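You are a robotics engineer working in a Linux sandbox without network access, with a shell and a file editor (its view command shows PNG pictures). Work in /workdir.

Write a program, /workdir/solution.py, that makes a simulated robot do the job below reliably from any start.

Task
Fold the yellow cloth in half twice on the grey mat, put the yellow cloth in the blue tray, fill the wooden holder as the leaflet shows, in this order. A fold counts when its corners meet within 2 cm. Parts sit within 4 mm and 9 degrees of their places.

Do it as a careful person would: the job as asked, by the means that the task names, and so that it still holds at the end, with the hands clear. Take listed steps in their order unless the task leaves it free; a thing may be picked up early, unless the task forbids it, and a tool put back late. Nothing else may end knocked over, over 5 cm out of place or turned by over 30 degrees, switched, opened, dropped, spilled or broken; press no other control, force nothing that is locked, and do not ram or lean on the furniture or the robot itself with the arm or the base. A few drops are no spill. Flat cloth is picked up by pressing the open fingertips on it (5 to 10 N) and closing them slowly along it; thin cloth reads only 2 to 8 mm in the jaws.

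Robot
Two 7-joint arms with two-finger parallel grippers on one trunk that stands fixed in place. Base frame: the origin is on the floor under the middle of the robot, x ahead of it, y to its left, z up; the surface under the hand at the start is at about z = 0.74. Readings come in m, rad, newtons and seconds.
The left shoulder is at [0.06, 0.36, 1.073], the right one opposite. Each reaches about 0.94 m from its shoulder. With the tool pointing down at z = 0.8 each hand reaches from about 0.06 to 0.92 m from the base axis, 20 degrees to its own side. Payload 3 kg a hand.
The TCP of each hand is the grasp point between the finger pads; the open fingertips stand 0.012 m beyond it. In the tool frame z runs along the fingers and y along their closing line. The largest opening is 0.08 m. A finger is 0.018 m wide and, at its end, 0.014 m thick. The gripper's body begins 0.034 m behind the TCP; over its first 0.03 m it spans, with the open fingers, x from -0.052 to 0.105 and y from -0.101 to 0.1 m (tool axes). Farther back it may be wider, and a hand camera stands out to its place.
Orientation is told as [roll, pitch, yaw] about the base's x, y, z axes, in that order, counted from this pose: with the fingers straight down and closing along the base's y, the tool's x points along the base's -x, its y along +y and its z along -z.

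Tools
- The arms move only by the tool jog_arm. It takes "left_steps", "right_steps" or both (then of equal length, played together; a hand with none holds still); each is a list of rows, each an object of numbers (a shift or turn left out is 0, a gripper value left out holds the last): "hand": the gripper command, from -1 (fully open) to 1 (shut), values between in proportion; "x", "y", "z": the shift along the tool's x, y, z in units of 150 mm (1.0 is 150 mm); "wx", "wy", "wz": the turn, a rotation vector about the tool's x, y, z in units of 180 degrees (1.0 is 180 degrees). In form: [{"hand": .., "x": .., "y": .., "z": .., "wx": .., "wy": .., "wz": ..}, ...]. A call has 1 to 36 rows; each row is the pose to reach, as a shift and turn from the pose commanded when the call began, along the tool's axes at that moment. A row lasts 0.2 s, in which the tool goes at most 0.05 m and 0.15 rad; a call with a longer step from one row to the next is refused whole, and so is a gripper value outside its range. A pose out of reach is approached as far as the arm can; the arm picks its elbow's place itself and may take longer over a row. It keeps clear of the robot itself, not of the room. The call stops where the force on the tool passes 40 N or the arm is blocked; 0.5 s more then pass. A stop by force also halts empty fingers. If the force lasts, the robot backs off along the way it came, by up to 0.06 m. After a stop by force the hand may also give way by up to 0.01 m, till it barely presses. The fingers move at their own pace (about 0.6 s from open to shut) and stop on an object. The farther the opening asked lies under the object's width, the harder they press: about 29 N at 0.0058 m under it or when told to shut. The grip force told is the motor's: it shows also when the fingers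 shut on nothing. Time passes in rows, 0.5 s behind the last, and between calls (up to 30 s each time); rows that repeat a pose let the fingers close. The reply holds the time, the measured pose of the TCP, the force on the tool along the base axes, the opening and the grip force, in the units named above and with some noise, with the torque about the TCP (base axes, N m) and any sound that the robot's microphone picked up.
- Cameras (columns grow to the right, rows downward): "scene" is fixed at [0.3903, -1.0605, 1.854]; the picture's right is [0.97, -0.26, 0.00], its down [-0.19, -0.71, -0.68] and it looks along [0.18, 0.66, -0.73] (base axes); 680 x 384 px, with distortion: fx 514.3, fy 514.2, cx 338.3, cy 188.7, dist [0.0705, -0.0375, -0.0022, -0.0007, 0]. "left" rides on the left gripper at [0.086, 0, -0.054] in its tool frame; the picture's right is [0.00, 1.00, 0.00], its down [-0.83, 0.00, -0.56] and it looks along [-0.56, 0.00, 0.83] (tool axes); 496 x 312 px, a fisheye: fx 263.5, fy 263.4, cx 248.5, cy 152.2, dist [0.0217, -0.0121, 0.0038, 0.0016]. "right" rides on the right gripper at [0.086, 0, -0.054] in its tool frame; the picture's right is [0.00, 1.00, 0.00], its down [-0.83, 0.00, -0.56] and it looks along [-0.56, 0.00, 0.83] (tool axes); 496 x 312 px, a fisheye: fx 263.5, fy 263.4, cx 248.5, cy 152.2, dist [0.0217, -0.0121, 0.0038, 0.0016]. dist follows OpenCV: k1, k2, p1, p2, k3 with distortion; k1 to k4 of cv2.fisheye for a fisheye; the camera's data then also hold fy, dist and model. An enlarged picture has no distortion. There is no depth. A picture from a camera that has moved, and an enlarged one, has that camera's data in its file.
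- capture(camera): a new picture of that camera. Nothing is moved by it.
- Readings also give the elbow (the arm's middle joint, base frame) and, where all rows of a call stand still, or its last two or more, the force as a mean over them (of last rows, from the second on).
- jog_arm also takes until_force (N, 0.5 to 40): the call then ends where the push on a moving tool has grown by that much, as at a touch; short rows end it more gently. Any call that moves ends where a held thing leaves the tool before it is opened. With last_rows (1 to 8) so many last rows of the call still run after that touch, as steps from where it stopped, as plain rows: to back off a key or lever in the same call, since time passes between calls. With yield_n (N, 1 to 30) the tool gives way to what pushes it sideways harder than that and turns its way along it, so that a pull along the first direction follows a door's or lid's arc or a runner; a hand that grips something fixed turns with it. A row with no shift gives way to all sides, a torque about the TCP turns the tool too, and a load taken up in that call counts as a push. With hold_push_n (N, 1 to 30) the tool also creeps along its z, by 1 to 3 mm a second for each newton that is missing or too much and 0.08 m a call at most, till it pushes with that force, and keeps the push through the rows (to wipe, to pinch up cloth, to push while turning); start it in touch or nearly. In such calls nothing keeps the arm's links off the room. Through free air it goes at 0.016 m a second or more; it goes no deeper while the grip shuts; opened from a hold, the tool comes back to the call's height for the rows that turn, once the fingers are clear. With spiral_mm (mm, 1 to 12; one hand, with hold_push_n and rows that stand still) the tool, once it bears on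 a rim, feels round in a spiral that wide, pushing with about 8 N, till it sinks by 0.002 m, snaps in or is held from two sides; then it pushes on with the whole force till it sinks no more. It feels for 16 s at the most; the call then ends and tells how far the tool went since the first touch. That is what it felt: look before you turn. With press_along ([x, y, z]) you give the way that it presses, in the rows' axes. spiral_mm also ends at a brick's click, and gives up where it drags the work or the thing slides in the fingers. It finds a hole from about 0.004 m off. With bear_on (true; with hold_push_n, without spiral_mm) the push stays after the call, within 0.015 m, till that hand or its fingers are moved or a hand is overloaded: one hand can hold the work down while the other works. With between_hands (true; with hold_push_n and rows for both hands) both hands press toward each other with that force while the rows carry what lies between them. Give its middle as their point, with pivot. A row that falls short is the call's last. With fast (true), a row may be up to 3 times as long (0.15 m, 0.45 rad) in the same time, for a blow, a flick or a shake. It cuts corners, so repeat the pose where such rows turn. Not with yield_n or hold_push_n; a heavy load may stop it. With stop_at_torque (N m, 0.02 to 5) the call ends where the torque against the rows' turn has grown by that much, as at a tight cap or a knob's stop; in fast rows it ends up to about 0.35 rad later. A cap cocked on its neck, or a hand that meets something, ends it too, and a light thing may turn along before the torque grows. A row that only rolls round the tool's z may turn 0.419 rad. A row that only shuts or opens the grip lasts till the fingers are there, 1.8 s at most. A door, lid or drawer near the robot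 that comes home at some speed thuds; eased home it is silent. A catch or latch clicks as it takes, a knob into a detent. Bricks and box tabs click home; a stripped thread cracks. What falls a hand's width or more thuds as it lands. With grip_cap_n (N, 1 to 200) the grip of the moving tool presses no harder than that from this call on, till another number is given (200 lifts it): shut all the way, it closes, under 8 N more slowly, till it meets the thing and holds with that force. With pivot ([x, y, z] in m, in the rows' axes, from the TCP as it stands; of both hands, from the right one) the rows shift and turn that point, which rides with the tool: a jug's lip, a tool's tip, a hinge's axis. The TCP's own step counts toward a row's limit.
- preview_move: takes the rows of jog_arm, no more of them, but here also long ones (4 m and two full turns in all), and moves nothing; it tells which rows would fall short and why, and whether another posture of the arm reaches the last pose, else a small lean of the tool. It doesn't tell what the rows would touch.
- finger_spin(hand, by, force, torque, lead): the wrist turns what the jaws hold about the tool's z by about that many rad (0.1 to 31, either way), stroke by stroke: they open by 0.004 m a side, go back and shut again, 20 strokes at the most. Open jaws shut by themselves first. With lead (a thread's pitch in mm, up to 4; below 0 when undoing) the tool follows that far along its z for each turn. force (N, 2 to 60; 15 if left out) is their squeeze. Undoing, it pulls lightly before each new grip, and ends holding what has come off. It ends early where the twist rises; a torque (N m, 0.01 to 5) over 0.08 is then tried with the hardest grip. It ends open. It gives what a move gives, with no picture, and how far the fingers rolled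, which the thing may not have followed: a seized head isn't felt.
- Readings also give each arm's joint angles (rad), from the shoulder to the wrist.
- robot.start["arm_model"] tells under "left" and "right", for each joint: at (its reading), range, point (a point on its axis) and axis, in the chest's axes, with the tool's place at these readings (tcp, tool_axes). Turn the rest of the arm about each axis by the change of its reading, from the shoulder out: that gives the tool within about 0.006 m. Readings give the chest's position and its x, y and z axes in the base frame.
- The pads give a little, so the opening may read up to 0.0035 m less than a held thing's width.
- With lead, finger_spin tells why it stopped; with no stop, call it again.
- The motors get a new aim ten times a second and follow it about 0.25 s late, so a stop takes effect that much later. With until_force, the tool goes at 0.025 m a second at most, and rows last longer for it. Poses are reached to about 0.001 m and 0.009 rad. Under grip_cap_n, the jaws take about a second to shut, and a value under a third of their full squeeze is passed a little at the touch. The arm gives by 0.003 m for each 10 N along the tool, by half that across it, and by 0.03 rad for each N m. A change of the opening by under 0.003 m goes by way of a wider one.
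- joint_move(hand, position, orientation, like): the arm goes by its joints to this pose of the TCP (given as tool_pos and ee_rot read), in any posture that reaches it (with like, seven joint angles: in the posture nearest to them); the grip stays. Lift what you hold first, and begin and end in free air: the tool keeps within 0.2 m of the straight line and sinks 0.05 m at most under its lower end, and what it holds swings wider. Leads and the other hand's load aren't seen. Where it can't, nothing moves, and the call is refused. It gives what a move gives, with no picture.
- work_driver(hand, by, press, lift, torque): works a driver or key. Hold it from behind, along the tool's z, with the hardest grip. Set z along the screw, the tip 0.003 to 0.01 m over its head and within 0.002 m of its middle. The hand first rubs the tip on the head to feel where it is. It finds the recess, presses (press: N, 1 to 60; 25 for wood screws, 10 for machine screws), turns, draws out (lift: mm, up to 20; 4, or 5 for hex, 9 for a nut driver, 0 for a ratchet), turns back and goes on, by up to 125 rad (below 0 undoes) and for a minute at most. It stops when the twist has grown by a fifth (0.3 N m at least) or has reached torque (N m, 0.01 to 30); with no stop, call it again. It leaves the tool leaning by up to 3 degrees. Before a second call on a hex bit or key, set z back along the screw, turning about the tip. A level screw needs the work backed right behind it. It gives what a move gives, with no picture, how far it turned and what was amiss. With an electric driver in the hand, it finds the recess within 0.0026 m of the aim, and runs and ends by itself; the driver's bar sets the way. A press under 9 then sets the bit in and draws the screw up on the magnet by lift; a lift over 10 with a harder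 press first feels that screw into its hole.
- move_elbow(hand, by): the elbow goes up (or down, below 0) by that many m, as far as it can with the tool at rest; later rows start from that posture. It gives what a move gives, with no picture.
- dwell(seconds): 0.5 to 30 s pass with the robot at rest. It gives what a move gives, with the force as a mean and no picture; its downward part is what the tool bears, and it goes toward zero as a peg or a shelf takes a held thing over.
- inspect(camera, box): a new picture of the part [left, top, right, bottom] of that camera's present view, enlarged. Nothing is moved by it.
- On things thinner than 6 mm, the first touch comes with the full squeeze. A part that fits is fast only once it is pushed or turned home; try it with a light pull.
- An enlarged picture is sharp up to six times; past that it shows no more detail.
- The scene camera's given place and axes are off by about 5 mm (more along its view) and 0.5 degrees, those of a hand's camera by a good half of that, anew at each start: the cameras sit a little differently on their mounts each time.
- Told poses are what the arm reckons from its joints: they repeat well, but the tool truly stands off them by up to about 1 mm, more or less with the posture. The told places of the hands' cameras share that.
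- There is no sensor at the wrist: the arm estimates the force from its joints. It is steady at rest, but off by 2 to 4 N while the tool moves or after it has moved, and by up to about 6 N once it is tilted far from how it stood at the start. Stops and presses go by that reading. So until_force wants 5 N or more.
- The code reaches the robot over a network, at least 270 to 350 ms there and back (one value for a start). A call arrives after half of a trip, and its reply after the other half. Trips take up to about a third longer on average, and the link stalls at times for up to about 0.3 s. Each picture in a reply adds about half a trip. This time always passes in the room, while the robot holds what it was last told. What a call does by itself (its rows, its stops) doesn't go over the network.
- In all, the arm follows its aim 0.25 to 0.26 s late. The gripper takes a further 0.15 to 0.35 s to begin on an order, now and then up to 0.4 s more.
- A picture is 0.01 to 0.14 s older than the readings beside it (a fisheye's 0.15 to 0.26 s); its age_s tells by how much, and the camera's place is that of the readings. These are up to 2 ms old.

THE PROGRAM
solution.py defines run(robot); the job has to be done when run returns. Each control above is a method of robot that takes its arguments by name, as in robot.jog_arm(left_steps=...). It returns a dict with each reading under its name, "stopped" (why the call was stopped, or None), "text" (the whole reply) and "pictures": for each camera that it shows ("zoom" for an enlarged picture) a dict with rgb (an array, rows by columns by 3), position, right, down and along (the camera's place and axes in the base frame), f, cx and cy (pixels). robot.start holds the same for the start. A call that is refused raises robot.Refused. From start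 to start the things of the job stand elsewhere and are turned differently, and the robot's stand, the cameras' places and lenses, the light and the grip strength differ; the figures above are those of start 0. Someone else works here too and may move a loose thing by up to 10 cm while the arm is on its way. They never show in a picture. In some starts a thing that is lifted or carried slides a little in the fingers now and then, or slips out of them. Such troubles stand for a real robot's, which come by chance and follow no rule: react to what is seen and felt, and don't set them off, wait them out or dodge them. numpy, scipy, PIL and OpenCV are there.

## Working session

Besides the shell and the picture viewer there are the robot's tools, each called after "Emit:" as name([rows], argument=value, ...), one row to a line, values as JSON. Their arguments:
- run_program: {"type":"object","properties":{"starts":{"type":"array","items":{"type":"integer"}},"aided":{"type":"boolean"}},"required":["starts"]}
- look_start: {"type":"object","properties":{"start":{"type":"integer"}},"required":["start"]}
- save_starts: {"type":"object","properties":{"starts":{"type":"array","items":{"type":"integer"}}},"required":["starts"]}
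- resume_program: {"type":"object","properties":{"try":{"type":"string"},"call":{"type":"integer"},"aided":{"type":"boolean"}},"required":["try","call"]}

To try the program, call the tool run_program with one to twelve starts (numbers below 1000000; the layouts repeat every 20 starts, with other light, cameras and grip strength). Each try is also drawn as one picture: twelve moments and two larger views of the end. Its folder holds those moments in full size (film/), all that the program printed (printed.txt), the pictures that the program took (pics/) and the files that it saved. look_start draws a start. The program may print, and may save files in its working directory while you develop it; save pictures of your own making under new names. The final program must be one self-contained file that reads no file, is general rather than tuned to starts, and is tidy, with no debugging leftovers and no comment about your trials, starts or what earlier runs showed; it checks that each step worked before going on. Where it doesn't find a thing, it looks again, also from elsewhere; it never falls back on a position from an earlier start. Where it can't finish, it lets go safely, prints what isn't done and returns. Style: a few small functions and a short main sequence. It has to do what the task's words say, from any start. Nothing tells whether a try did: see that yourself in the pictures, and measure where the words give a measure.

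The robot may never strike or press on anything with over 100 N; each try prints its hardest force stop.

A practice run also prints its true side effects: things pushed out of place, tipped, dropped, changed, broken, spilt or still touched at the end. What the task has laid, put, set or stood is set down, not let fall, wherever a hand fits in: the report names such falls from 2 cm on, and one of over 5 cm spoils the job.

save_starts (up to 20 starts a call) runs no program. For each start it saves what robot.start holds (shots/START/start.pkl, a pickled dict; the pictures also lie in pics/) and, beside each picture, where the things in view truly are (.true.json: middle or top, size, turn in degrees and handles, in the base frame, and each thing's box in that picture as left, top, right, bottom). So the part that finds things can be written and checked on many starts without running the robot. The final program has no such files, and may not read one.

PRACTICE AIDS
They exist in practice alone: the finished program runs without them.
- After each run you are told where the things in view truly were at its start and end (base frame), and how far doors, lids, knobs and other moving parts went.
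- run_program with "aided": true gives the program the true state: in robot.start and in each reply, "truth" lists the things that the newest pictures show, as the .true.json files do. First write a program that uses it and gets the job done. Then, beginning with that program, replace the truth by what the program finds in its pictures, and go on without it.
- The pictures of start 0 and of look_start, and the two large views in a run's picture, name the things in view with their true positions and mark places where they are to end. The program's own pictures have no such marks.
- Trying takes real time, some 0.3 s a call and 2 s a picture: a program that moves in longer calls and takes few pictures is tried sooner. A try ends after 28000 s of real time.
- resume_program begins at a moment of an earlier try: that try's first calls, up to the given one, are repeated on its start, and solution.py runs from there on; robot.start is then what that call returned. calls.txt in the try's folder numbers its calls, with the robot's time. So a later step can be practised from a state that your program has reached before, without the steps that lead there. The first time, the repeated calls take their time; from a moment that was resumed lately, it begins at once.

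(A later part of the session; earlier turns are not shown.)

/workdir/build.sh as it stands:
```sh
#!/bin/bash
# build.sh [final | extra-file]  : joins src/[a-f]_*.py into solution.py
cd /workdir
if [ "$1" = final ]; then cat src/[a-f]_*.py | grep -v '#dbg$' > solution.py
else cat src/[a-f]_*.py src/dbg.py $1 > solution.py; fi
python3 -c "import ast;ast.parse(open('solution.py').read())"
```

```bash
cd /workdir && cat src/b_view.py src/d_parts.py
```

```text
# ---------------------------------------------------------------- pictures

def ramp(x, zero, one):
    return np.clip((x - zero) / (one - zero), 0, 1).astype(np.float32)


def tones(rgb):
    """Maps from 0 to 1 for the colours of the job, balanced against the grey of the mat."""
    image = cv2.GaussianBlur(rgb.astype(np.float32), (0, 0), 0.6) + 1
    upper = image[:len(image) * 2 // 3].reshape(-1, 3)
    grey = upper[(upper.min(1) > 0.72 * upper.max(1)) & (upper.max(1) > 50)]
    image /= np.median(grey if len(grey) > 500 else image[-8:].reshape(-1, 3), 0)
    hue, sat, val = cv2.split(cv2.cvtColor(image, cv2.COLOR_RGB2HSV))
    hue = (hue + 60) % 360 - 60

    def band(low, high, soft):
        return ramp(hue, low - soft, low) * ramp(hue, high + soft, high) * ramp(val, 0.15, 0.35)

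    return {"yellow": band(40, 62, 4) * ramp(sat, 0.2, 0.6), "blue": band(195, 235, 10) * ramp(sat, 0.2, 0.55),
            "red": band(-20, 10, 12) * ramp(sat, 0.2, 0.6), "orange": band(14, 26, 4) * ramp(sat, 0.25, 0.65),
            "wood": band(27, 37, 4) * ramp(sat, 0.15, 0.42), "green": band(65, 130, 15) * ramp(sat, 0.1, 0.22),
            "brown": band(15, 38, 8) * ramp(sat, 0.06, 0.26) * ramp(val, 1.45, 1.1),
            "white": ramp(val, 0.9, 1.9) * ramp(sat, 0.45, 0.3),
            "black": ramp(val, 0.7, 0.25) * ramp(sat * val, 0.25, 0.1),
            "grey": ramp(sat, 0.3, 0.15) * ramp(val, 0.3, 0.55), "light": np.log(image[..., 0])}


class View:
    """A picture of a hand camera, with the camera's place set right by its measured offset on the mount."""

    def __init__(self, picture, opening, mount):
        told_place, told_axes, offset = mount
        self.lens, self.opening = picture, opening
        self.axes = np.array([picture[k] for k in ("right", "down", "along")])
        self.tool = self.axes.T @ told_axes
        self.tcp = picture["position"] - self.tool @ told_place
        self.eye = picture["position"] + self.tool @ offset
        self.tones = tones(picture["rgb"])
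        self.tones["clear"] = np.ones(picture["rgb"].shape[:2], np.float32)
        for side in (1, -1):
            finger = [(x, side * (self.opening / 2 + y), z) for x in (-0.012, 0.012) for y, z in
                      ((-0.003, 0.013), (0.016, 0.013), (-0.003, -0.01), (0.012, -0.034), (0.04, -0.034))]
            self.cover(self.tcp + finger @ self.tool.T)
        for y in np.arange(-0.1, 0.09, 0.02):
            self.cover(self.tcp + grid([-0.03, 0.03], [y, y + 0.021], [-0.03]) @ self.tool.T)

    def cover(self, solid):
        """Marks the pixels that a convex solid hides."""
        cv2.fillConvexPoly(self.tones["clear"], cv2.convexHull(self.pixels(solid).round().astype(np.int32)), 0)

    def pixels(self, points):
        lens, local = self.lens, (points - self.eye) @ self.axes.T
        off = np.hypot(local[..., 0], local[..., 1]) + 1e-9
        angle = np.arctan2(off, local[..., 2])
        scale = angle * np.polyval(vec(lens["dist"][::-1], 1), np.minimum(angle, 1.4) ** 2) / off
        return local[..., :2] * scale[..., None] * (lens["f"], lens["fy"]) + (lens["cx"], lens["cy"])

    def read(self, tone, pixels):
        flat = np.float32(pixels).reshape(-1, 2)
        rows = np.resize(flat, (len(flat) // 256 + 1, 256, 2))
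        return cv2.remap(self.tones[tone], rows, None, cv2.INTER_LINEAR).ravel()[:len(flat)].reshape(pixels.shape[:-1])

    def at(self, tone, points):
        return self.read(tone, self.pixels(points))


def mount_offset(view):
    """How far the camera sits off its told place, in tool axes, from the edges of the black finger pads."""
    half, long, short = view.opening / 2, np.linspace(-0.005, 0.006, 8), np.linspace(0.002, 0.006, 5)
    edges = np.vstack([grid([0.0096], [half + 0.0081], long, [0], [1], [0]),
                       grid(long + 0.002, [half + 0.0067], [-0.008], [0], [1], [0]),
                       grid([0.0096], half + short, [0.0078], [0], [0], [1]),
                       grid([-0.0054], half + short, [-0.008], [0], [0], [-1])])
    edges = np.vstack([edges, edges * (1, -1, 1, 1, -1, 1)])
    view.tones["pad"] = ramp(view.lens["rgb"].max(2).astype(float), 95, 25)

    def score(offsets, gap):
        points = edges[:, :3] - offsets[:, None]
        inner, outer = (view.at("pad", view.tcp + (points + k * edges[:, 3:]) @ view.tool.T) for k in (-gap, gap))
        return (inner - outer).mean(1)

    span = np.arange(-0.012, 0.0121, 0.0015)
    return best_fit(score, grid(span, span, span), np.eye(3) * 0.001, 0.002, 0.0004)[0]


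def best_fit(score, guesses, steps, gap, fine_gap):
    """Climbs from the best guesses by ever smaller steps; score(candidates, gap) compares across edges."""
    moves = grid(*[[0, -1, 1]] * len(steps)) @ steps
    found = []
    for best in guesses[np.argsort(-score(guesses, gap))[:3]]:
        for scale in 0.7 ** np.arange(11):
            trials = best + moves * scale
            best = trials[score(trials, max(gap * scale, fine_gap)).argmax()]
        found.append((best, score(best[None], max(gap / 2, fine_gap))[0]))
    return max(found, key=lambda pair: pair[1])


def outline_contrast(view, tone, solids, gap):
    """Sum of how much more of a colour lies just inside each solid's outline than just outside, and its weight."""
    corners = view.pixels(solids)
    hull = np.take_along_axis(corners, (corners @ way(np.arange(0, 360, 15)).T).argmax(1)[..., None], 1)
    sides = np.roll(hull, -1, 1) - hull
    reach = np.maximum(gap * view.lens["f"] / norm(solids.mean(1) - view.eye), 0.8)
    outward = (unit(sides)[..., ::-1] * (1, -1) * reach[:, None, None])[:, :, None]
    count = 4 if solids.shape[1] > 8 else 12
    points = hull[:, :, None] + sides[:, :, None] * ((np.arange(count) + 0.5) / count)[:, None]
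    weight = norm(sides)[..., None] / count / (norm(sides).sum(1)[:, None, None] + 1e-6)
    weight = weight * view.read("clear", points - outward) * view.read("clear", points + outward)
    contrast = view.read(tone, points - outward) - view.read(tone, points + outward)
    return (weight * contrast).sum((1, 2)), weight.sum((1, 2))


def likeness(views, thing, places, gap):
    """How well the pictures show the thing at each of these places, from 0 to 1."""
    marks = []
    for tone, points in thing.solids:
        total, weight = np.sum([outline_contrast(view, tone, placed(points, places), gap) for view in views], 0)
        marks.append(np.maximum(total / (weight + 0.2), 1e-3))
    return np.exp(np.mean(np.log(marks), 0))


def search(views, thing, middle, span, lying=False):
    """The best place for a thing that stands or lies on the mat within span (x, y) of middle, and its likeness."""
    step = 0.005 if thing.radius < 0.05 else 0.016
    period = 360 if lying else thing.period
    yaws = range(0, 360, 20) if lying else {None: [0], 180: range(-90, 90, 20)}.get(period, range(-40, 41, 10))
    spots = grid(*(m + np.arange(-s, s + 1e-6, step) for m, s in zip(middle, span)), [0])
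    height = (0.006 if thing.period else thing.radius) if lying else thing.height / 2
    guesses = []
    for yaw in yaws:
        place, hint = vec(0, 0, MAT + height, yaw, 90 * lying, 0), 1
        for tone, points in thing.solids:
            probes = points.mean(0) + (0.6 * (points - points.mean(0)) if step > 0.01 else np.zeros((1, 3)))
            hint *= 1e-3 + sum(view.at(tone, spots[:, None] + placed(probes, place)).mean(1) for view in views)
        guesses.append(np.c_[hint, place + np.pad(spots, ((0, 0), (0, 3)))])
    guesses = np.vstack(guesses)
    steps = np.diag([step, step, 0, 8, 0, 0])[[0, 1, 3][:2 + (period is not None)]] * 0.7
    return best_fit(lambda trials, gap: likeness(views, thing, trials, gap),
                    guesses[np.argsort(-guesses[:, 0])[:1500], 1:], steps, step, 0.0007)


# ---------------------------------------------------------------- the parts

HOLDER_TOP = MAT + 0.028
POCKET_FLOOR = MAT + 0.006
LABEL_ARC = 150


def label_direction(part, view):
    """The bearing in which a standing part's label faces, and by how much the picture leaves that open."""
    tone, low, high = part.label
    angles = np.arange(0, 360, 2)
    ring = np.c_[part.place[:2] + way(angles) * part.radius, np.full(len(angles), MAT)]
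    points = ring[:, None] + np.linspace((0, 0, low), (0, 0, high), 7)
    shown = ramp((unit(view.eye[:2] - ring[:, :2]) * way(angles)).sum(1), 0.25, 0.5) * view.at("clear", points).mean(1)
    evidence = shown * (2 * view.at(tone, points).mean(1) - 1) * (1 if tone == "green" else -1)
    marks = (abs(wrap(angles[:, None] - angles)) <= LABEL_ARC / 2) @ evidence
    likely = angles[marks > marks.max() - 0.9]
    middle = bearing(way(likely).sum(0))
    return middle, abs(wrap(likely - middle)).max()


def locate(cell, part, read_label):
    """Looks at a loose part from close by. The yaw of a labelled one is then 0 when its label faces the robot."""
    yaw = 0
    for attempt in range(6):
        aim = part.place[:2]
        view = look_at(cell, "right", aim, yaw)
        notice_changes(cell, view, part)
        if not find(cell, part, [view]):
            find_all(cell, [part])
            park(cell, "left")
            yaw += 60
        elif norm(part.place[:2] - aim) < 0.03:
            if not (part.label and read_label) or part.place[4]:
                return
            facing, doubt = label_direction(part, view)
            aside = wrap(bearing(view.eye[:2] - part.place[:2]) - facing)
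            part.place[3] = facing + 180
            log(cell, "label", wrap(part.place[3]), doubt, round(aside), "true", wrap(truth(cell, part.name).get("yaw", np.nan) + 90))  #dbg
            if doubt <= 7 and (50 < abs(aside) < 118 or attempt > 2):
                return
            edges = wrap(facing + 180 + vec(80, -80), easy_yaw("right", aim))
            yaw = edges[np.argmin(abs(edges - easy_yaw("right", aim)))]
    raise Trouble(f"the {part.name} does not show clearly")


def grasp_pose(part, place, grasp, opening):
    """The right hand's pose on a part at a place; a grasp is (spin, pitch, height) on the part."""
    spin, pitch, height = grasp
    axes = Rotation.from_euler("ZYZ", place[3:6], degrees=True) * Rotation.from_euler("ZY", (spin, -pitch), degrees=True)
    position = placed(vec(0, 0, height - part.height / 2)[None], place)[0]
    return hand_pose("right", position, axes.as_matrix() @ FINGERS_DOWN, opening)


def pick_pose(part, grasp):
    pose = grasp_pose(part, part.place, grasp, part.grip_width + 0.018)
    return moved(pose, up=max(0, MAT + 0.0165 - pose[2]))


def strain(pose, points):
    """What speaks against a pose of the right hand; infinite where it is out of reach or would touch something."""
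    if not within_reach("right", pose) or not within_reach("right", moved(pose, up=0.06)) or lowest_point(pose) < MAT + 0.003:
        return np.inf
    room = clearance(pose, points)
    return np.inf if room < 0.003 else 0.02 / min(room, 0.015) + (abs(pose[3] - easy_yaw("right", pose)) / 140) ** 4


def plan_grasp(cell, part, goals):
    """The best grasp with which the part can be taken and put at one of the goals, and that goal; or None."""
    points = cell.obstacles(part)
    if part.place[4]:
        grasps = [(spin, pitch * (1 if spin else -1), part.height * 0.62) for spin in (0, 180) for pitch in (55, 60, 65, 70)]
        grasps = [(spin, -pitch, height) for spin, pitch, height in grasps]
    else:
        grasps = grid((0, 180) if part.period else range(0, 360, 15), (0, 12, -12, 24, -24), (part.grip, part.grip + 0.004))
    plans = []
    for grasp in grasps:
        cost = strain(pick_pose(part, grasp), points) + abs(grasp[1]) / 20 + 150 * abs(grasp[2] - part.grip)
        if np.isfinite(cost):
            plans += [(cost + strain(grasp_pose(part, goal, grasp, part.grip_width + 0.012), points) + extra, grasp, goal)
                      for goal, extra in goals]
    for cost, grasp, goal in sorted(plans, key=lambda plan: plan[0])[:1]:
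        if np.isfinite(cost):
            log(cell, "plan", part.name, round(cost, 2), grasp, goal, pick_pose(part, grasp), grasp_pose(part, goal, grasp, 0))  #dbg
            return grasp, goal
    return None


def pick(cell, part, grasp):
    """Takes hold of a part after a last look. Gives the part's frame in tool axes, or None if it got away."""
    planned, pose = part.place.copy(), pick_pose(part, grasp)
    cell.go("right", moved(pose, z=max(pose[2] + 0.05, part.place[2] * 2 - MAT + 0.03), opening=0.08))
    view = cell.look("right")
    notice_changes(cell, view, part)
    if not find(cell, part, [view], least=0.3) or norm(part.place[:3] - planned[:3]) > 0.008:
        return None
    part.place[3] = part.place[3] if part.place[4] and not part.period else wrap(part.place[3], planned[3], part.period or 1e-9)
    pose = pick_pose(part, grasp)
    if clearance(pose, cell.obstacles(part)) < 0.001:
        return None
    above = moved(pose, z=cell.pose("right")[2])
    cell.must_move({"right": [above] * 3})
    if cell.move({"right": [pose]}, 0.01, until_force=10):
        cell.move({"right": [pose]})
        cell.move({"right": [moved(pose, opening=part.grip_width - 0.012), moved(pose, opening=0), moved(pose, opening=0)]}, 0.004)
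        log(cell, "gripped", cell.width("right"), cell.pose("right") - pose, truth(cell, part.name))  #dbg
        if cell.width("right") > 0.007:
            return frame(part.place, cell.pose("right"))
    cell.move({"right": [moved(cell.pose("right"), opening=pose[6])] * 3 + [above]})
    return None


def frame(place, pose):
    """The middle and axes, in tool axes, of a thing at a place that the jaws have centred between them."""
    tool = tool_axes(pose)
    return (place[:3] - pose[:3]) @ tool * (1, 0, 1), tool.T @ Rotation.from_euler("ZYZ", place[3:6], degrees=True).as_matrix()


def carrying_pose(hold, goal):
    """The right hand's pose that brings the held part to a place."""
    tool = Rotation.from_euler("ZYZ", goal[3:6], degrees=True).as_matrix() @ hold[1].T
    return hand_pose("right", goal[:3] - tool @ hold[0], tool, 0)


def carry(cell, part, hold, goal):
    """Brings the held part to a little above a place. Gives a picture from there and how the part now sits in the jaws."""
    load = part, hold[0] + part.bulk @ hold[1].T
    height = cell.pose("right")[2] + (0.14 if part.place[4] else 0.02)
    cell.move({"right": cell.route("right", moved(carrying_pose(hold, goal), up=goal_gap(part, goal)), height, load)}, 0.03)
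    if cell.width("right") < 0.006 or cell.now["stopped"]:
        part.place[:2] = cell.pose("right")[:2]
        raise Trouble(f"the {part.name} slipped")
    view = cell.look("right")
    return view, hold_seen(cell, view, part, hold)


def goal_gap(part, goal):
    return 0.02 if goal[2] - part.height / 2 < MAT + 0.001 else HOLDER_TOP - POCKET_FLOOR + 0.02


def hold_seen(cell, view, part, hold):
    """The hold as the picture shows it, if the part has slid or tipped between the pads; else as it was."""
    closing = view.tool[:, 1]
    yaw = bearing(closing) - 90
    axes = Rotation.from_euler("z", -yaw, degrees=True).as_matrix() @ view.tool @ hold[1]
    place = vec(view.tcp + view.tool @ hold[0], yaw, np.degrees(np.arcsin(axes[0, 2])), bearing(axes[:2, 0]))
    steps = np.array([vec(way(yaw) * 0.003, 0, 0, 0, 0), vec(0, 0, 0.003, 0, 0, 0), vec(0, 0, 0, 0, 4, 0)])
    best, mark = best_fit(lambda trials, gap: likeness([view], part, trials, gap),
                          place + grid(range(-4, 5), range(-6, 2), range(-5, 6)) @ steps, steps * 0.7, 0.003, 0.0007)
    marks = likeness([view], part, np.array([place, best]), 0.0015)
    log(cell, "in hand", best - place, marks, "width", cell.width("right"), "true", truth(cell, part.name).get("centre", np.nan) - place[:3], truth(cell, part.name).get("tilt"))  #dbg
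    view.cover(placed(part.bulk * 1.1, place))
    if marks[1] < 3 or marks[0] > 0.75 * marks[1]:
        return hold
    return frame(best, hand_pose("right", view.tcp, view.tool, 0))


def let_go(cell, part):
    pose = moved(cell.pose("right"), up=0.0005)
    loose = moved(pose, opening=max(cell.width("right"), part.grip_width) + 0.012)
    cell.opening["right"] = cell.width("right") - 0.004
    cell.move({"right": [loose] * 2}, 0.003)
    cell.must_move({"right": [moved(loose, z=MAT + 0.145)]}, 0.025)


def rim(x, y, *size):
    """Points on a circle or a rectangle, each with its way outward."""
    if len(size) == 1:
        ring = way(np.arange(0, 360, 15))
        return np.c_[(x, y) + ring * size, ring]
    sides = np.repeat(way(np.arange(0, 360, 90)), 6, 0)
    return np.c_[(x, y) + (sides + np.tile(np.linspace(-0.75, 0.75, 6), 4)[:, None] * sides[:, ::-1]) * size, sides]


def find_pockets(cell, view):
    """Sets the holder's place exactly, by the pockets that nothing hides. Tells whether they showed."""
    rims = np.vstack([rim(0, 0, 0.0545, 0.0945) * (1, 1, -1, -1)] + [rim(*part.pocket) for part in cell.parts if not part.seated])
    for part in cell.parts:
        if part.seated:
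            view.cover(placed(part.bulk * 1.1, part.place))

    def score(places, gap):
        bright, dark = (placed(np.c_[rims[:, :2] + k * rims[:, 2:], np.full(len(rims), 0.014)], places) for k in (gap, -gap))
        shown = view.at("clear", bright) * view.at("clear", dark)
        contrast = np.tanh(2 * (view.at("light", bright) - view.at("light", dark))) * view.at("wood", bright)
        return (shown * contrast).sum(1) / (shown.sum(1) + 10)

    near = np.arange(-0.012, 0.0121, 0.003)
    guesses = cell.holder.place + grid(near, near, [0], (-4, -2, 0, 2, 4), [0], [0])
    place, mark = best_fit(score, guesses, np.diag([0.002, 0.002, 0, 1.2, 0, 0])[[0, 1, 3]], 0.003, 0.0007)
    seen(cell, cell.holder, place, mark)  #dbg
    if mark > 0.35:
        cell.holder.place = place
        for part in cell.parts:
            if part.seated:
                part.place = pocket_place(cell, part)
    return mark > 0.35


def check_holder(cell):
    """Looks at the holder from above, and finds it anew if it has been moved."""
    for _ in range(3):
        view = look_at(cell, "right", cell.holder.place[:2] - (0.03, 0), 0, MAT + 0.17)
        if find_pockets(cell, view):
            return view
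        if not find(cell, cell.holder, [view], least=0.4):
            find_all(cell, [cell.holder])
            park(cell, "left")
    raise Trouble("the holder's pockets do not show")


def pocket_place(cell, part, spin=0):
    spot = placed(vec(part.pocket[:2], 0)[None], cell.holder.place)[0, :2]
    return vec(spot, POCKET_FLOOR + part.height / 2, cell.holder.place[3], 0, spin)


def insert(cell, part, hold, spin):
    """Lowers the held part into its pocket, feeling for it if it meets the rim, and lets go once it is down."""
    for attempt in range(4):
        view, hold = carry(cell, part, hold, pocket_place(cell, part, spin))
        if not find_pockets(cell, view):
            find(cell, cell.holder, [view], least=0.3)
            continue
        seat = carrying_pose(hold, pocket_place(cell, part, spin))
        over_rim = moved(seat, up=HOLDER_TOP - POCKET_FLOOR + 0.004)
        cell.move({"right": [moved(over_rim, up=0.012)]})
        if cell.move({"right": [over_rim]}, 0.005, until_force=7):
            cell.move({"right": [over_rim]})
            log(cell, "over rim", cell.pose("right") - over_rim, truth(cell, part.name).get("centre", np.nan) - pocket_place(cell, part)[:3])  #dbg
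            cell.move({"right": [moved(seat, up=-0.006)]}, 0.004, until_force=7)
        log(cell, "lowered", cell.pose("right") - seat, cell.now["right_ft_force"], truth(cell, part.name))  #dbg
        if cell.pose("right")[2] > seat[2] + 0.005:
            cell.move({"right": [cell.pose("right")] * 3}, hold_push_n=7, spiral_mm=5,
                      press_along=(-tool_axes(seat)[2]).tolist())
            log(cell, "SPIRAL", cell.pose("right") - seat, cell.now["stopped"], cell.now["text"][-150:].replace("\n", " "), truth(cell, part.name))  #dbg
        if cell.pose("right")[2] < seat[2] + 0.012:
            return let_go(cell, part)
    set_down(cell, part, hold, vec(free_spot(cell, part), MAT + part.height / 2, cell.holder.place[3], 0, spin))
    raise Trouble(f"the {part.name} did not go into its pocket")


def set_down(cell, part, hold, goal):
    """Stands the held part on the mat."""
    view, hold = carry(cell, part, hold, goal)
    pose = carrying_pose(hold, goal)
    cell.move({"right": [moved(pose, up=0.015)]})
    cell.move({"right": [moved(pose, up=-0.008)]}, 0.004, until_force=6)
    log(cell, "set down", cell.pose("right") - pose, truth(cell, part.name))  #dbg
    part.place = vec(goal[:3], goal[3] + goal[5], 0, 0)
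    let_go(cell, part)


def free_spot(cell, part, left_limit=0.0):
    """A spot on the mat, right of the limit and in easy reach, with room around it."""
    spots = grid(cell.front + np.arange(0.06, 0.33, 0.01), np.arange(cell.right_end + 0.06, 0, 0.01))
    room = cKDTree(np.vstack([cell.obstacles(part)[:, :2], cell.cloth])).query(spots)[0] - part.radius
    inland = np.minimum(spots[:, 0] - cell.front, spots[:, 1] - cell.right_end)
    excess = np.maximum(spots[:, 1] + part.radius - left_limit, norm(spots - shoulder("right")[:2]) - 0.76).clip(0)
    return spots[np.argmax(room.clip(max=0.06) + 0.2 * inland.clip(max=0.11) - 0.05 * norm(spots - part.place[:2]) - 9 * excess)]


def restand(cell, part, left_limit=0.0):
    """Stands a part upright on a free spot, turned as nearly as can be as it is to sit. Tells whether it did."""
    spot = free_spot(cell, part, left_limit)
    period = 360 if part.label else part.period or 1e-9
    goals = [(vec(spot, MAT + part.height / 2, 0, 0, spin), abs(wrap(spin, 0, period)) / 40) for spin in range(0, 360, 30)]
    plan = plan_grasp(cell, part, goals)
    if plan is None:
        return False
    hold = pick(cell, part, plan[0])
    if hold is not None:
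        set_down(cell, part, hold, plan[1])
    return True


def make_room(cell, part, left_limit=0.0):
    """Moves the part, or else the nearest loose neighbour that keeps the hand from it."""
    loose = [other for other in cell.parts if not other.seated]
    for other in sorted(loose, key=lambda other: norm(other.place[:2] - part.place[:2]))[:3]:
        if other is not part:
            locate(cell, other, False)
        if restand(cell, other, left_limit):
            return
    raise Trouble(f"the hand cannot get at the {part.name}")


def is_seated(cell, part):
    """Looks whether the part stands in its pocket."""
    part.place = pocket_place(cell, part)
    view = look_at(cell, "right", cell.holder.place[:2] - (0.03, 0), 0, MAT + 0.17)
    mark = likeness([view], part, part.place[None], 0.003)[0]
    log(cell, "SEATED", part.name, mark, truth(cell, part.name))  #dbg
    part.seated = mark > 0.15
    return part.seated


def seat_part(cell, part):
    """One go at bringing a part into its pocket, or at least to where that can be done. Tells whether it sits."""
    locate(cell, part, True)
    spins = [0] if part.label else range(0, 360, part.period or 30)
    plan = None if part.place[4] else plan_grasp(cell, part, [(pocket_place(cell, part, spin), 0) for spin in spins])
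    if plan is None:
        return make_room(cell, part)
    hold = pick(cell, part, plan[0])
    if hold is None:
        return False
    insert(cell, part, hold, plan[1][5])
    return is_seated(cell, part)


def fill_holder(cell):
    park(cell, "left")
    check_holder(cell)
    for part in cell.parts:
        persist(cell, 7, f"the {part.name} is not in the holder", seat_part, part)
```

```bash
cd /workdir; cat ed.py lg.sh cv.py rs.py
```

```text
def sub(f,a,b):
    f='/workdir/src/'+{'a':'a_base','b':'b_view','c':'c_cell','d':'d_parts','e':'e_cloth','f':'f_main'}.get(f,f)+'.py'
    s=open(f).read(); assert s.count(a)==1,(f,a,s.count(a)); open(f,'w').write(s.replace(a,b))
def fun(f,name,new):
    """replace a top-level function"""
    import re
    f='/workdir/src/'+{'a':'a_base','b':'b_view','c':'c_cell','d':'d_parts','e':'e_cloth','f':'f_main'}.get(f,f)+'.py'
    s=open(f).read(); m=re.search(r'^def '+name+r'\(.*?(?=\n\n\n|\n*\Z)',s,re.S|re.M); assert m,name
    open(f,'w').write(s[:m.start()]+new.strip('\n')+s[m.end():] if new.strip() else s[:m.start()]+s[m.end()+3:])
#!/bin/bash
# lg.sh run starts... : cloth part of the log
r=$1; shift
for s in "$@"; do echo "== $s"; grep -v "seen\|label\|plan \|gripped\|in hand\|set down\|edges\|over rim\|lowered\|SEATED" runs/${r}_start$s/log.txt | sed 's/np.int64//g;s/np.float64//g' | sed -E 's/([0-9]\.[0-9]{4})[0-9]+/\1/g' | cut -c1-${W:-170}; done
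"""cv.py cols run/start:idx,... : crops; top views are rectified, side views are cropped round the jaws"""
from lv import *
ims=[];lab=[]
for a in sys.argv[2:]:
    run,idx=a.split(':'); run=run.replace('/','_start')
    if not idx[0].isdigit():
        import re
        key,_,off=idx.partition('+')
        idx=','.join(str(int(re.search(r' v(-?\d+)',l)[1])+int(off or 0)) for l in open(f'runs/{run}/log.txt') if re.search(key,l))
    for i,v in load(run,[int(k) for k in idx.split(',')]).items():
        t=v.T.get('yellow cloth')
        if v.tcp[2]>1.0 and t:
            m=np.array(t['centre']); h=max(.115,abs(np.array(t['own_corners'])-m)[:,:2].max()+.03); s=np.linspace(h,-h,240)
            im=cv2.remap(bgr(v),v.pixels(grid(m[0]+s,m[1]+s,[MAT+.004]).reshape(240,240,3)).astype(np.float32),None,1)
        else: im=cv2.resize(bgr(v)[0:290,103:393],(240,240),interpolation=cv2.INTER_AREA)
        ims.append(im); lab.append(f'{run[-4:]} v{i}')
cv2.imwrite('v/a.png',mont(ims,int(sys.argv[1]),1,lab))
"""rs.py run time experiment.py 'dict(...)' : builds a resume experiment with the cell's knowledge taken from that run's log"""
import sys,re,os
run,t,exp,var=sys.argv[1:5]; P={}
for l in open(f'/workdir/runs/{run}/log.txt'):
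    m=re.match(r'\[(\d+) ',l)
    if not m or int(m[1])>float(t): continue
    if '] edges' in l: e=l.split('edges ')[1].split(' ',2); E=(float(e[0]),float(e[1]),eval(e[2].replace('array','')))
    m=re.search(r'seen (.*?) \[(.*?)\] ([\d.]+)',l)
    if m and float(m[3])>.27: P[m[1]]=[float(x) for x in m[2].split()]+[0]
open('/tmp/x.py','w').write(f'''
VAR.update({var})
def resumed(robot):
    cell = Cell(robot); log(cell, "VAR", VAR)
    cell.front, cell.right_end, offs = {E}
    for hand, o in zip(HANDS, offs): cell.mounts[hand][2] = vec(o)
    for thing in cell.things: thing.place = vec({P}[thing.name])
    cell.cloth = vec(truth(cell, "yellow cloth")["centre"][:2])[None]; cell.lane = cell.cloth[0, 1]
    return cell
'''+open(exp).read())
os.system('/workdir/build.sh /tmp/x.py')
```

Emit:
run_program(starts=[2082,2087,2102,2107,2070,2079,2076,2084], aided=true)

```text
start 2082: the program ran to its end; ended at 349 s after 156 calls; force stops 0; side effects: none; picture: runs/023_start2082/film.png
truly, at the start (base frame, m): yellow cloth middle [0.775, 0.117, 0.758], its own corners [[0.789, 0.141, 0.745], [0.832, 0.084, 0.741], [0.676, 0.083, 0.741], [0.699, 0.249, 0.742]], 34% lying open; grey mat top [0.93, 0.095, 0.74], turned -90.0 degrees; cloth tray top [0.784, 0.411, 0.744], turned -67.0 degrees; finger cot jar middle [0.678, -0.414, 0.769], turned 155.0 degrees; cleaner bottle middle [0.667, -0.159, 0.79], turned 149.0 degrees; oil bottle middle [0.81, -0.374, 0.787], turned -108.0 degrees; dusting brush middle [0.653, -0.237, 0.787], turned -105.0 degrees; deburring stone middle [0.745, -0.16, 0.777], turned -38.0 degrees; blue tray middle [0.784, 0.411, 0.754], turned -67.0 degrees
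truly, at the end (base frame, m): yellow cloth middle [0.786, 0.441, 0.756], its own corners [[0.77, 0.347, 0.757], [0.75, 0.393, 0.747], [0.729, 0.37, 0.75], [0.756, 0.36, 0.762]], 21% lying open; grey mat top [0.93, 0.095, 0.74], turned -90.0 degrees; cloth tray top [0.784, 0.411, 0.744], turned -67.0 degrees; finger cot jar middle [0.678, -0.414, 0.769], turned 155.0 degrees; cleaner bottle middle [0.714, -0.305, 0.79], turned 148.0 degrees; oil bottle middle [0.81, -0.374, 0.787], turned -108.0 degrees; dusting brush middle [0.653, -0.237, 0.787], turned -105.0 degrees; deburring stone middle [0.724, -0.176, 0.777], turned -90.0 degrees; blue tray middle [0.784, 0.411, 0.754], turned -67.0 degrees; wooden holder middle [0.855, -0.235, 0.754], turned -90.0 degrees

start 2087: the program ran to its end; ended at 245 s after 118 calls; force stops 0; side effects: wiping cloth is still touched; picture: runs/023_start2087/film.png
truly, at the start (base frame, m): yellow cloth middle [0.714, 0.106, 0.758], its own corners [[0.72, 0.129, 0.743], [0.766, 0.077, 0.741], [0.625, 0.044, 0.741], [0.611, 0.206, 0.742]], 29% lying open; grey mat top [0.88, 0.045, 0.74], turned -90.0 degrees; cloth tray top [0.828, 0.415, 0.744], turned -122.0 degrees; finger cot jar middle [0.589, -0.444, 0.769], turned 74.0 degrees; cleaner bottle middle [0.813, -0.14, 0.79], turned 68.0 degrees; oil bottle middle [0.731, -0.443, 0.787], turned 56.0 degrees; dusting brush middle [0.674, -0.264, 0.787], turned -123.0 degrees; deburring stone middle [0.719, -0.153, 0.777], turned -35.0 degrees; blue tray middle [0.828, 0.415, 0.754], turned -122.0 degrees; wooden holder middle [0.805, -0.285, 0.754], turned -90.0 degrees
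truly, at the end (base frame, m): yellow cloth middle [0.627, 0.051, 0.871], its own corners [[0.588, -0.022, 0.925], [0.617, 0.004, 0.903], [0.591, 0.002, 0.91], [0.622, -0.017, 0.939]], 11% lying open; grey mat top [0.88, 0.045, 0.74], turned -90.0 degrees; cloth tray top [0.835, 0.419, 0.744], turned -119.0 degrees; finger cot jar middle [0.589, -0.444, 0.769], turned 74.0 degrees; cleaner bottle middle [0.813, -0.14, 0.79], turned 68.0 degrees; oil bottle middle [0.731, -0.443, 0.787], turned 56.0 degrees; dusting brush middle [0.674, -0.264, 0.787], turned -123.0 degrees; deburring stone middle [0.719, -0.153, 0.777], turned -35.0 degrees; wooden holder middle [0.805, -0.285, 0.754], turned -90.0 degrees
Not done: a hand did not get to where it was sent

start 2102: the program ran to its end; ended at 314 s after 148 calls; force stops 0; side effects: none; picture: runs/023_start2102/film.png
truly, at the start (base frame, m): yellow cloth middle [0.775, 0.117, 0.758], its own corners [[0.789, 0.141, 0.745], [0.832, 0.084, 0.741], [0.676, 0.083, 0.741], [0.699, 0.249, 0.742]], 34% lying open; grey mat top [0.93, 0.095, 0.74], turned -90.0 degrees; cloth tray top [0.784, 0.411, 0.744], turned -67.0 degrees; finger cot jar middle [0.678, -0.414, 0.769], turned 155.0 degrees; cleaner bottle middle [0.667, -0.159, 0.79], turned 149.0 degrees; oil bottle middle [0.81, -0.374, 0.787], turned -108.0 degrees; dusting brush middle [0.653, -0.237, 0.787], turned -105.0 degrees; deburring stone middle [0.745, -0.16, 0.777], turned -38.0 degrees; wooden holder middle [0.855, -0.235, 0.754], turned -90.0 degrees
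truly, at the end (base frame, m): yellow cloth middle [0.774, 0.405, 0.751], its own corners [[0.739, 0.309, 0.755], [0.769, 0.346, 0.747], [0.742, 0.325, 0.745], [0.75, 0.329, 0.779]], 26% lying open; grey mat top [0.93, 0.095, 0.74], turned -90.0 degrees; cloth tray top [0.784, 0.411, 0.744], turned -67.0 degrees; finger cot jar middle [0.678, -0.414, 0.769], turned 155.0 degrees; cleaner bottle middle [0.714, -0.308, 0.79], turned 149.0 degrees; oil bottle middle [0.81, -0.374, 0.787], turned -108.0 degrees; dusting brush middle [0.653, -0.237, 0.787], turned -105.0 degrees; deburring stone middle [0.723, -0.188, 0.777], turned -60.0 degrees; blue tray middle [0.784, 0.411, 0.754], turned -67.0 degrees; wooden holder middle [0.855, -0.235, 0.754], turned -90.0 degrees

start 2107: the program ran to its end; ended at 232 s after 111 calls; force stops 0; side effects: none; picture: runs/023_start2107/film.png
truly, at the start (base frame, m): yellow cloth middle [0.714, 0.106, 0.758], its own corners [[0.72, 0.129, 0.743], [0.766, 0.077, 0.741], [0.625, 0.044, 0.741], [0.611, 0.206, 0.742]], 29% lying open; grey mat top [0.88, 0.045, 0.74], turned -90.0 degrees; cloth tray top [0.828, 0.415, 0.744], turned -122.0 degrees; finger cot jar middle [0.589, -0.444, 0.769], turned 74.0 degrees; cleaner bottle middle [0.813, -0.14, 0.79], turned 68.0 degrees; oil bottle middle [0.731, -0.444, 0.787], turned 56.0 degrees; dusting brush middle [0.674, -0.264, 0.787], turned -123.0 degrees; deburring stone middle [0.719, -0.153, 0.777], turned -35.0 degrees; wooden holder middle [0.805, -0.285, 0.754], turned -90.0 degrees
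truly, at the end (base frame, m): yellow cloth middle [0.845, 0.429, 0.759], its own corners [[0.739, 0.425, 0.757], [0.756, 0.441, 0.755], [0.792, 0.399, 0.745], [0.749, 0.428, 0.765]], 22% lying open; grey mat top [0.88, 0.045, 0.74], turned -90.0 degrees; cloth tray top [0.832, 0.417, 0.744], turned -120.0 degrees; finger cot jar middle [0.589, -0.444, 0.769], turned 74.0 degrees; cleaner bottle middle [0.813, -0.14, 0.79], turned 68.0 degrees; oil bottle middle [0.731, -0.444, 0.787], turned 56.0 degrees; dusting brush middle [0.674, -0.264, 0.787], turned -123.0 degrees; deburring stone middle [0.719, -0.153, 0.777], turned -35.0 degrees; blue tray middle [0.832, 0.417, 0.754], turned -120.0 degrees; wooden holder middle [0.805, -0.285, 0.754], turned -90.0 degrees

start 2070: the program ran to its end; ended at 140 s after 77 calls; force stops 1, the hardest at 42 N; side effects: wiping cloth is still touched; picture: runs/023_start2070/film.png
truly, at the start (base frame, m): yellow cloth middle [0.545, 0.014, 0.757], its own corners [[0.543, 0.035, 0.741], [0.598, 0.002, 0.741], [0.456, -0.066, 0.741], [0.435, 0.106, 0.741]], 31% lying open; grey mat top [0.73, 0.045, 0.74], turned -90.0 degrees; cloth tray top [0.653, 0.371, 0.744], turned -89.0 degrees; finger cot jar middle [0.489, -0.409, 0.769], turned -170.0 degrees; cleaner bottle middle [0.465, -0.264, 0.79], turned -43.0 degrees; oil bottle middle [0.421, -0.466, 0.787], turned 9.0 degrees; dusting brush middle [0.538, -0.341, 0.787], turned -114.0 degrees; deburring stone middle [0.567, -0.164, 0.777], turned -81.0 degrees; wooden holder middle [0.655, -0.285, 0.754], turned -90.0 degrees; blue tray middle [0.653, 0.371, 0.754], turned -89.0 degrees
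truly, at the end (base frame, m): yellow cloth middle [0.528, 0.222, 0.753], its own corners [[0.539, 0.324, 0.75], [0.362, 0.208, 0.702], [0.576, 0.204, 0.741], [0.658, 0.221, 0.756]], 47% lying open; grey mat top [0.73, 0.045, 0.74], turned -90.0 degrees; cloth tray top [0.653, 0.371, 0.744], turned -89.0 degrees; finger cot jar middle [0.489, -0.409, 0.769], turned -170.0 degrees; cleaner bottle middle [0.465, -0.264, 0.79], turned -43.0 degrees; oil bottle middle [0.421, -0.466, 0.787], turned 9.0 degrees; dusting brush middle [0.538, -0.341, 0.787], turned -114.0 degrees; deburring stone middle [0.531, -0.207, 0.777], turned 90.0 degrees; blue tray middle [0.653, 0.371, 0.754], turned -89.0 degrees; wooden holder middle [0.655, -0.285, 0.754], turned -90.0 degrees
Not done: a hand did not get to where it was sent

start 2079: the program ran to its end; ended at 290 s after 145 calls; force stops 1, the hardest at 40 N; side effects: none; picture: runs/023_start2079/film.png
truly, at the start (base frame, m): yellow cloth middle [0.671, 0.134, 0.756], its own corners [[0.673, 0.147, 0.741], [0.726, 0.101, 0.741], [0.581, 0.062, 0.741], [0.579, 0.25, 0.742]], 31% lying open; grey mat top [0.83, 0.095, 0.74], turned -90.0 degrees; cloth tray top [0.609, 0.399, 0.744], turned -90.0 degrees; finger cot jar middle [0.673, 0.001, 0.769], turned 28.0 degrees; cleaner bottle middle [0.599, -0.38, 0.79], turned 5.0 degrees; oil bottle middle [0.605, -0.175, 0.787], turned -165.0 degrees; dusting brush middle [0.632, -0.301, 0.787], turned -110.0 degrees; deburring stone middle [0.619, -0.226, 0.777], turned -85.0 degrees; blue tray middle [0.609, 0.399, 0.754], turned -90.0 degrees; wooden holder middle [0.755, -0.235, 0.754], turned -90.0 degrees
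truly, at the end (base frame, m): yellow cloth middle [0.562, 0.067, 0.761], its own corners [[0.618, 0.031, 0.749], [0.54, 0.014, 0.747], [0.538, -0.008, 0.741], [0.561, 0.099, 0.741]], 18% lying open; grey mat top [0.83, 0.095, 0.74], turned -90.0 degrees; cloth tray top [0.609, 0.399, 0.744], turned -90.0 degrees; finger cot jar middle [0.698, -0.416, 0.769], turned 28.0 degrees; cleaner bottle middle [0.599, -0.38, 0.79], turned 5.0 degrees; oil bottle middle [0.605, -0.175, 0.787], turned -165.0 degrees; dusting brush middle [0.632, -0.301, 0.787], turned -110.0 degrees; deburring stone middle [0.619, -0.226, 0.777], turned -85.0 degrees; blue tray middle [0.609, 0.399, 0.754], turned -90.0 degrees; wooden holder middle [0.755, -0.235, 0.754], turned -90.0 degrees; leaflet middle [0.956, -0.285, 0.873], turned -97.0 degrees

start 2076: the program ran to its end; ended at 282 s after 144 calls; force stops 0; side effects: none; picture: runs/023_start2076/film.png
truly, at the start (base frame, m): yellow cloth middle [0.607, -0.014, 0.756], its own corners [[0.604, 0.008, 0.741], [0.661, -0.028, 0.741], [0.534, -0.109, 0.741], [0.497, 0.073, 0.742]], 29% lying open; grey mat top [0.78, -0.005, 0.74], turned -90.0 degrees; cloth tray top [0.63, 0.327, 0.744], turned -78.0 degrees; finger cot jar middle [0.653, -0.475, 0.769], turned 14.0 degrees; cleaner bottle middle [0.552, -0.192, 0.79], turned -171.0 degrees; oil bottle middle [0.464, -0.518, 0.787], turned 0.0 degrees; dusting brush middle [0.614, -0.318, 0.787], turned -117.0 degrees; deburring stone middle [0.51, -0.255, 0.777], turned -47.0 degrees; blue tray middle [0.63, 0.327, 0.754], turned -78.0 degrees; wooden holder middle [0.705, -0.335, 0.754], turned -90.0 degrees
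truly, at the end (base frame, m): yellow cloth middle [0.484, -0.055, 0.747], its own corners [[0.437, -0.146, 0.75], [0.458, -0.12, 0.743], [0.435, -0.128, 0.741], [0.421, -0.123, 0.753]], 26% lying open; grey mat top [0.78, -0.005, 0.74], turned -90.0 degrees; cloth tray top [0.63, 0.327, 0.744], turned -78.0 degrees; finger cot jar middle [0.653, -0.475, 0.769], turned 14.0 degrees; cleaner bottle middle [0.537, -0.364, 0.79], turned -171.0 degrees; oil bottle middle [0.464, -0.518, 0.787], turned 0.0 degrees; dusting brush middle [0.614, -0.318, 0.787], turned -117.0 degrees; deburring stone middle [0.51, -0.255, 0.777], turned -47.0 degrees; wooden holder middle [0.705, -0.335, 0.754], turned -90.0 degrees; blue tray middle [0.63, 0.327, 0.754], turned -78.0 degrees

start 2084: the program ran to its end; ended at 269 s after 129 calls; force stops 0; side effects: none; picture: runs/023_start2084/film.png
truly, at the start (base frame, m): yellow cloth middle [0.791, 0.09, 0.76], its own corners [[0.798, 0.121, 0.743], [0.859, 0.069, 0.741], [0.714, 0.002, 0.741], [0.701, 0.204, 0.741]], 32% lying open; grey mat top [0.93, 0.095, 0.74], turned -90.0 degrees; cloth tray top [0.787, 0.4, 0.744], turned -93.0 degrees; finger cot jar middle [0.867, -0.399, 0.769], turned -125.0 degrees; cleaner bottle middle [0.632, -0.199, 0.79], turned -25.0 degrees; oil bottle middle [0.695, -0.168, 0.787], turned 44.0 degrees; dusting brush middle [0.741, -0.327, 0.787], turned -81.0 degrees; deburring stone middle [0.787, -0.079, 0.777], turned -64.0 degrees; blue tray middle [0.787, 0.4, 0.754], turned -93.0 degrees; wooden holder middle [0.855, -0.235, 0.754], turned -90.0 degrees
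truly, at the end (base frame, m): yellow cloth middle [0.635, 0.039, 0.747], its own corners [[0.611, -0.065, 0.748], [0.619, -0.028, 0.742], [0.592, -0.047, 0.741], [0.613, -0.002, 0.768]], 25% lying open; grey mat top [0.93, 0.095, 0.74], turned -90.0 degrees; cloth tray top [0.787, 0.4, 0.744], turned -93.0 degrees; finger cot jar middle [0.867, -0.399, 0.769], turned -125.0 degrees; cleaner bottle middle [0.632, -0.199, 0.79], turned -25.0 degrees; oil bottle middle [0.695, -0.168, 0.787], turned 44.0 degrees; dusting brush middle [0.741, -0.327, 0.787], turned -81.0 degrees; deburring stone middle [0.704, -0.254, 0.777], turned 91.0 degrees; wooden holder middle [0.855, -0.235, 0.754], turned -90.0 degrees; blue tray middle [0.787, 0.4, 0.754], turned -93.0 degrees; leaflet middle [1.09, -0.119, 0.873], turned -88.0 degrees
```

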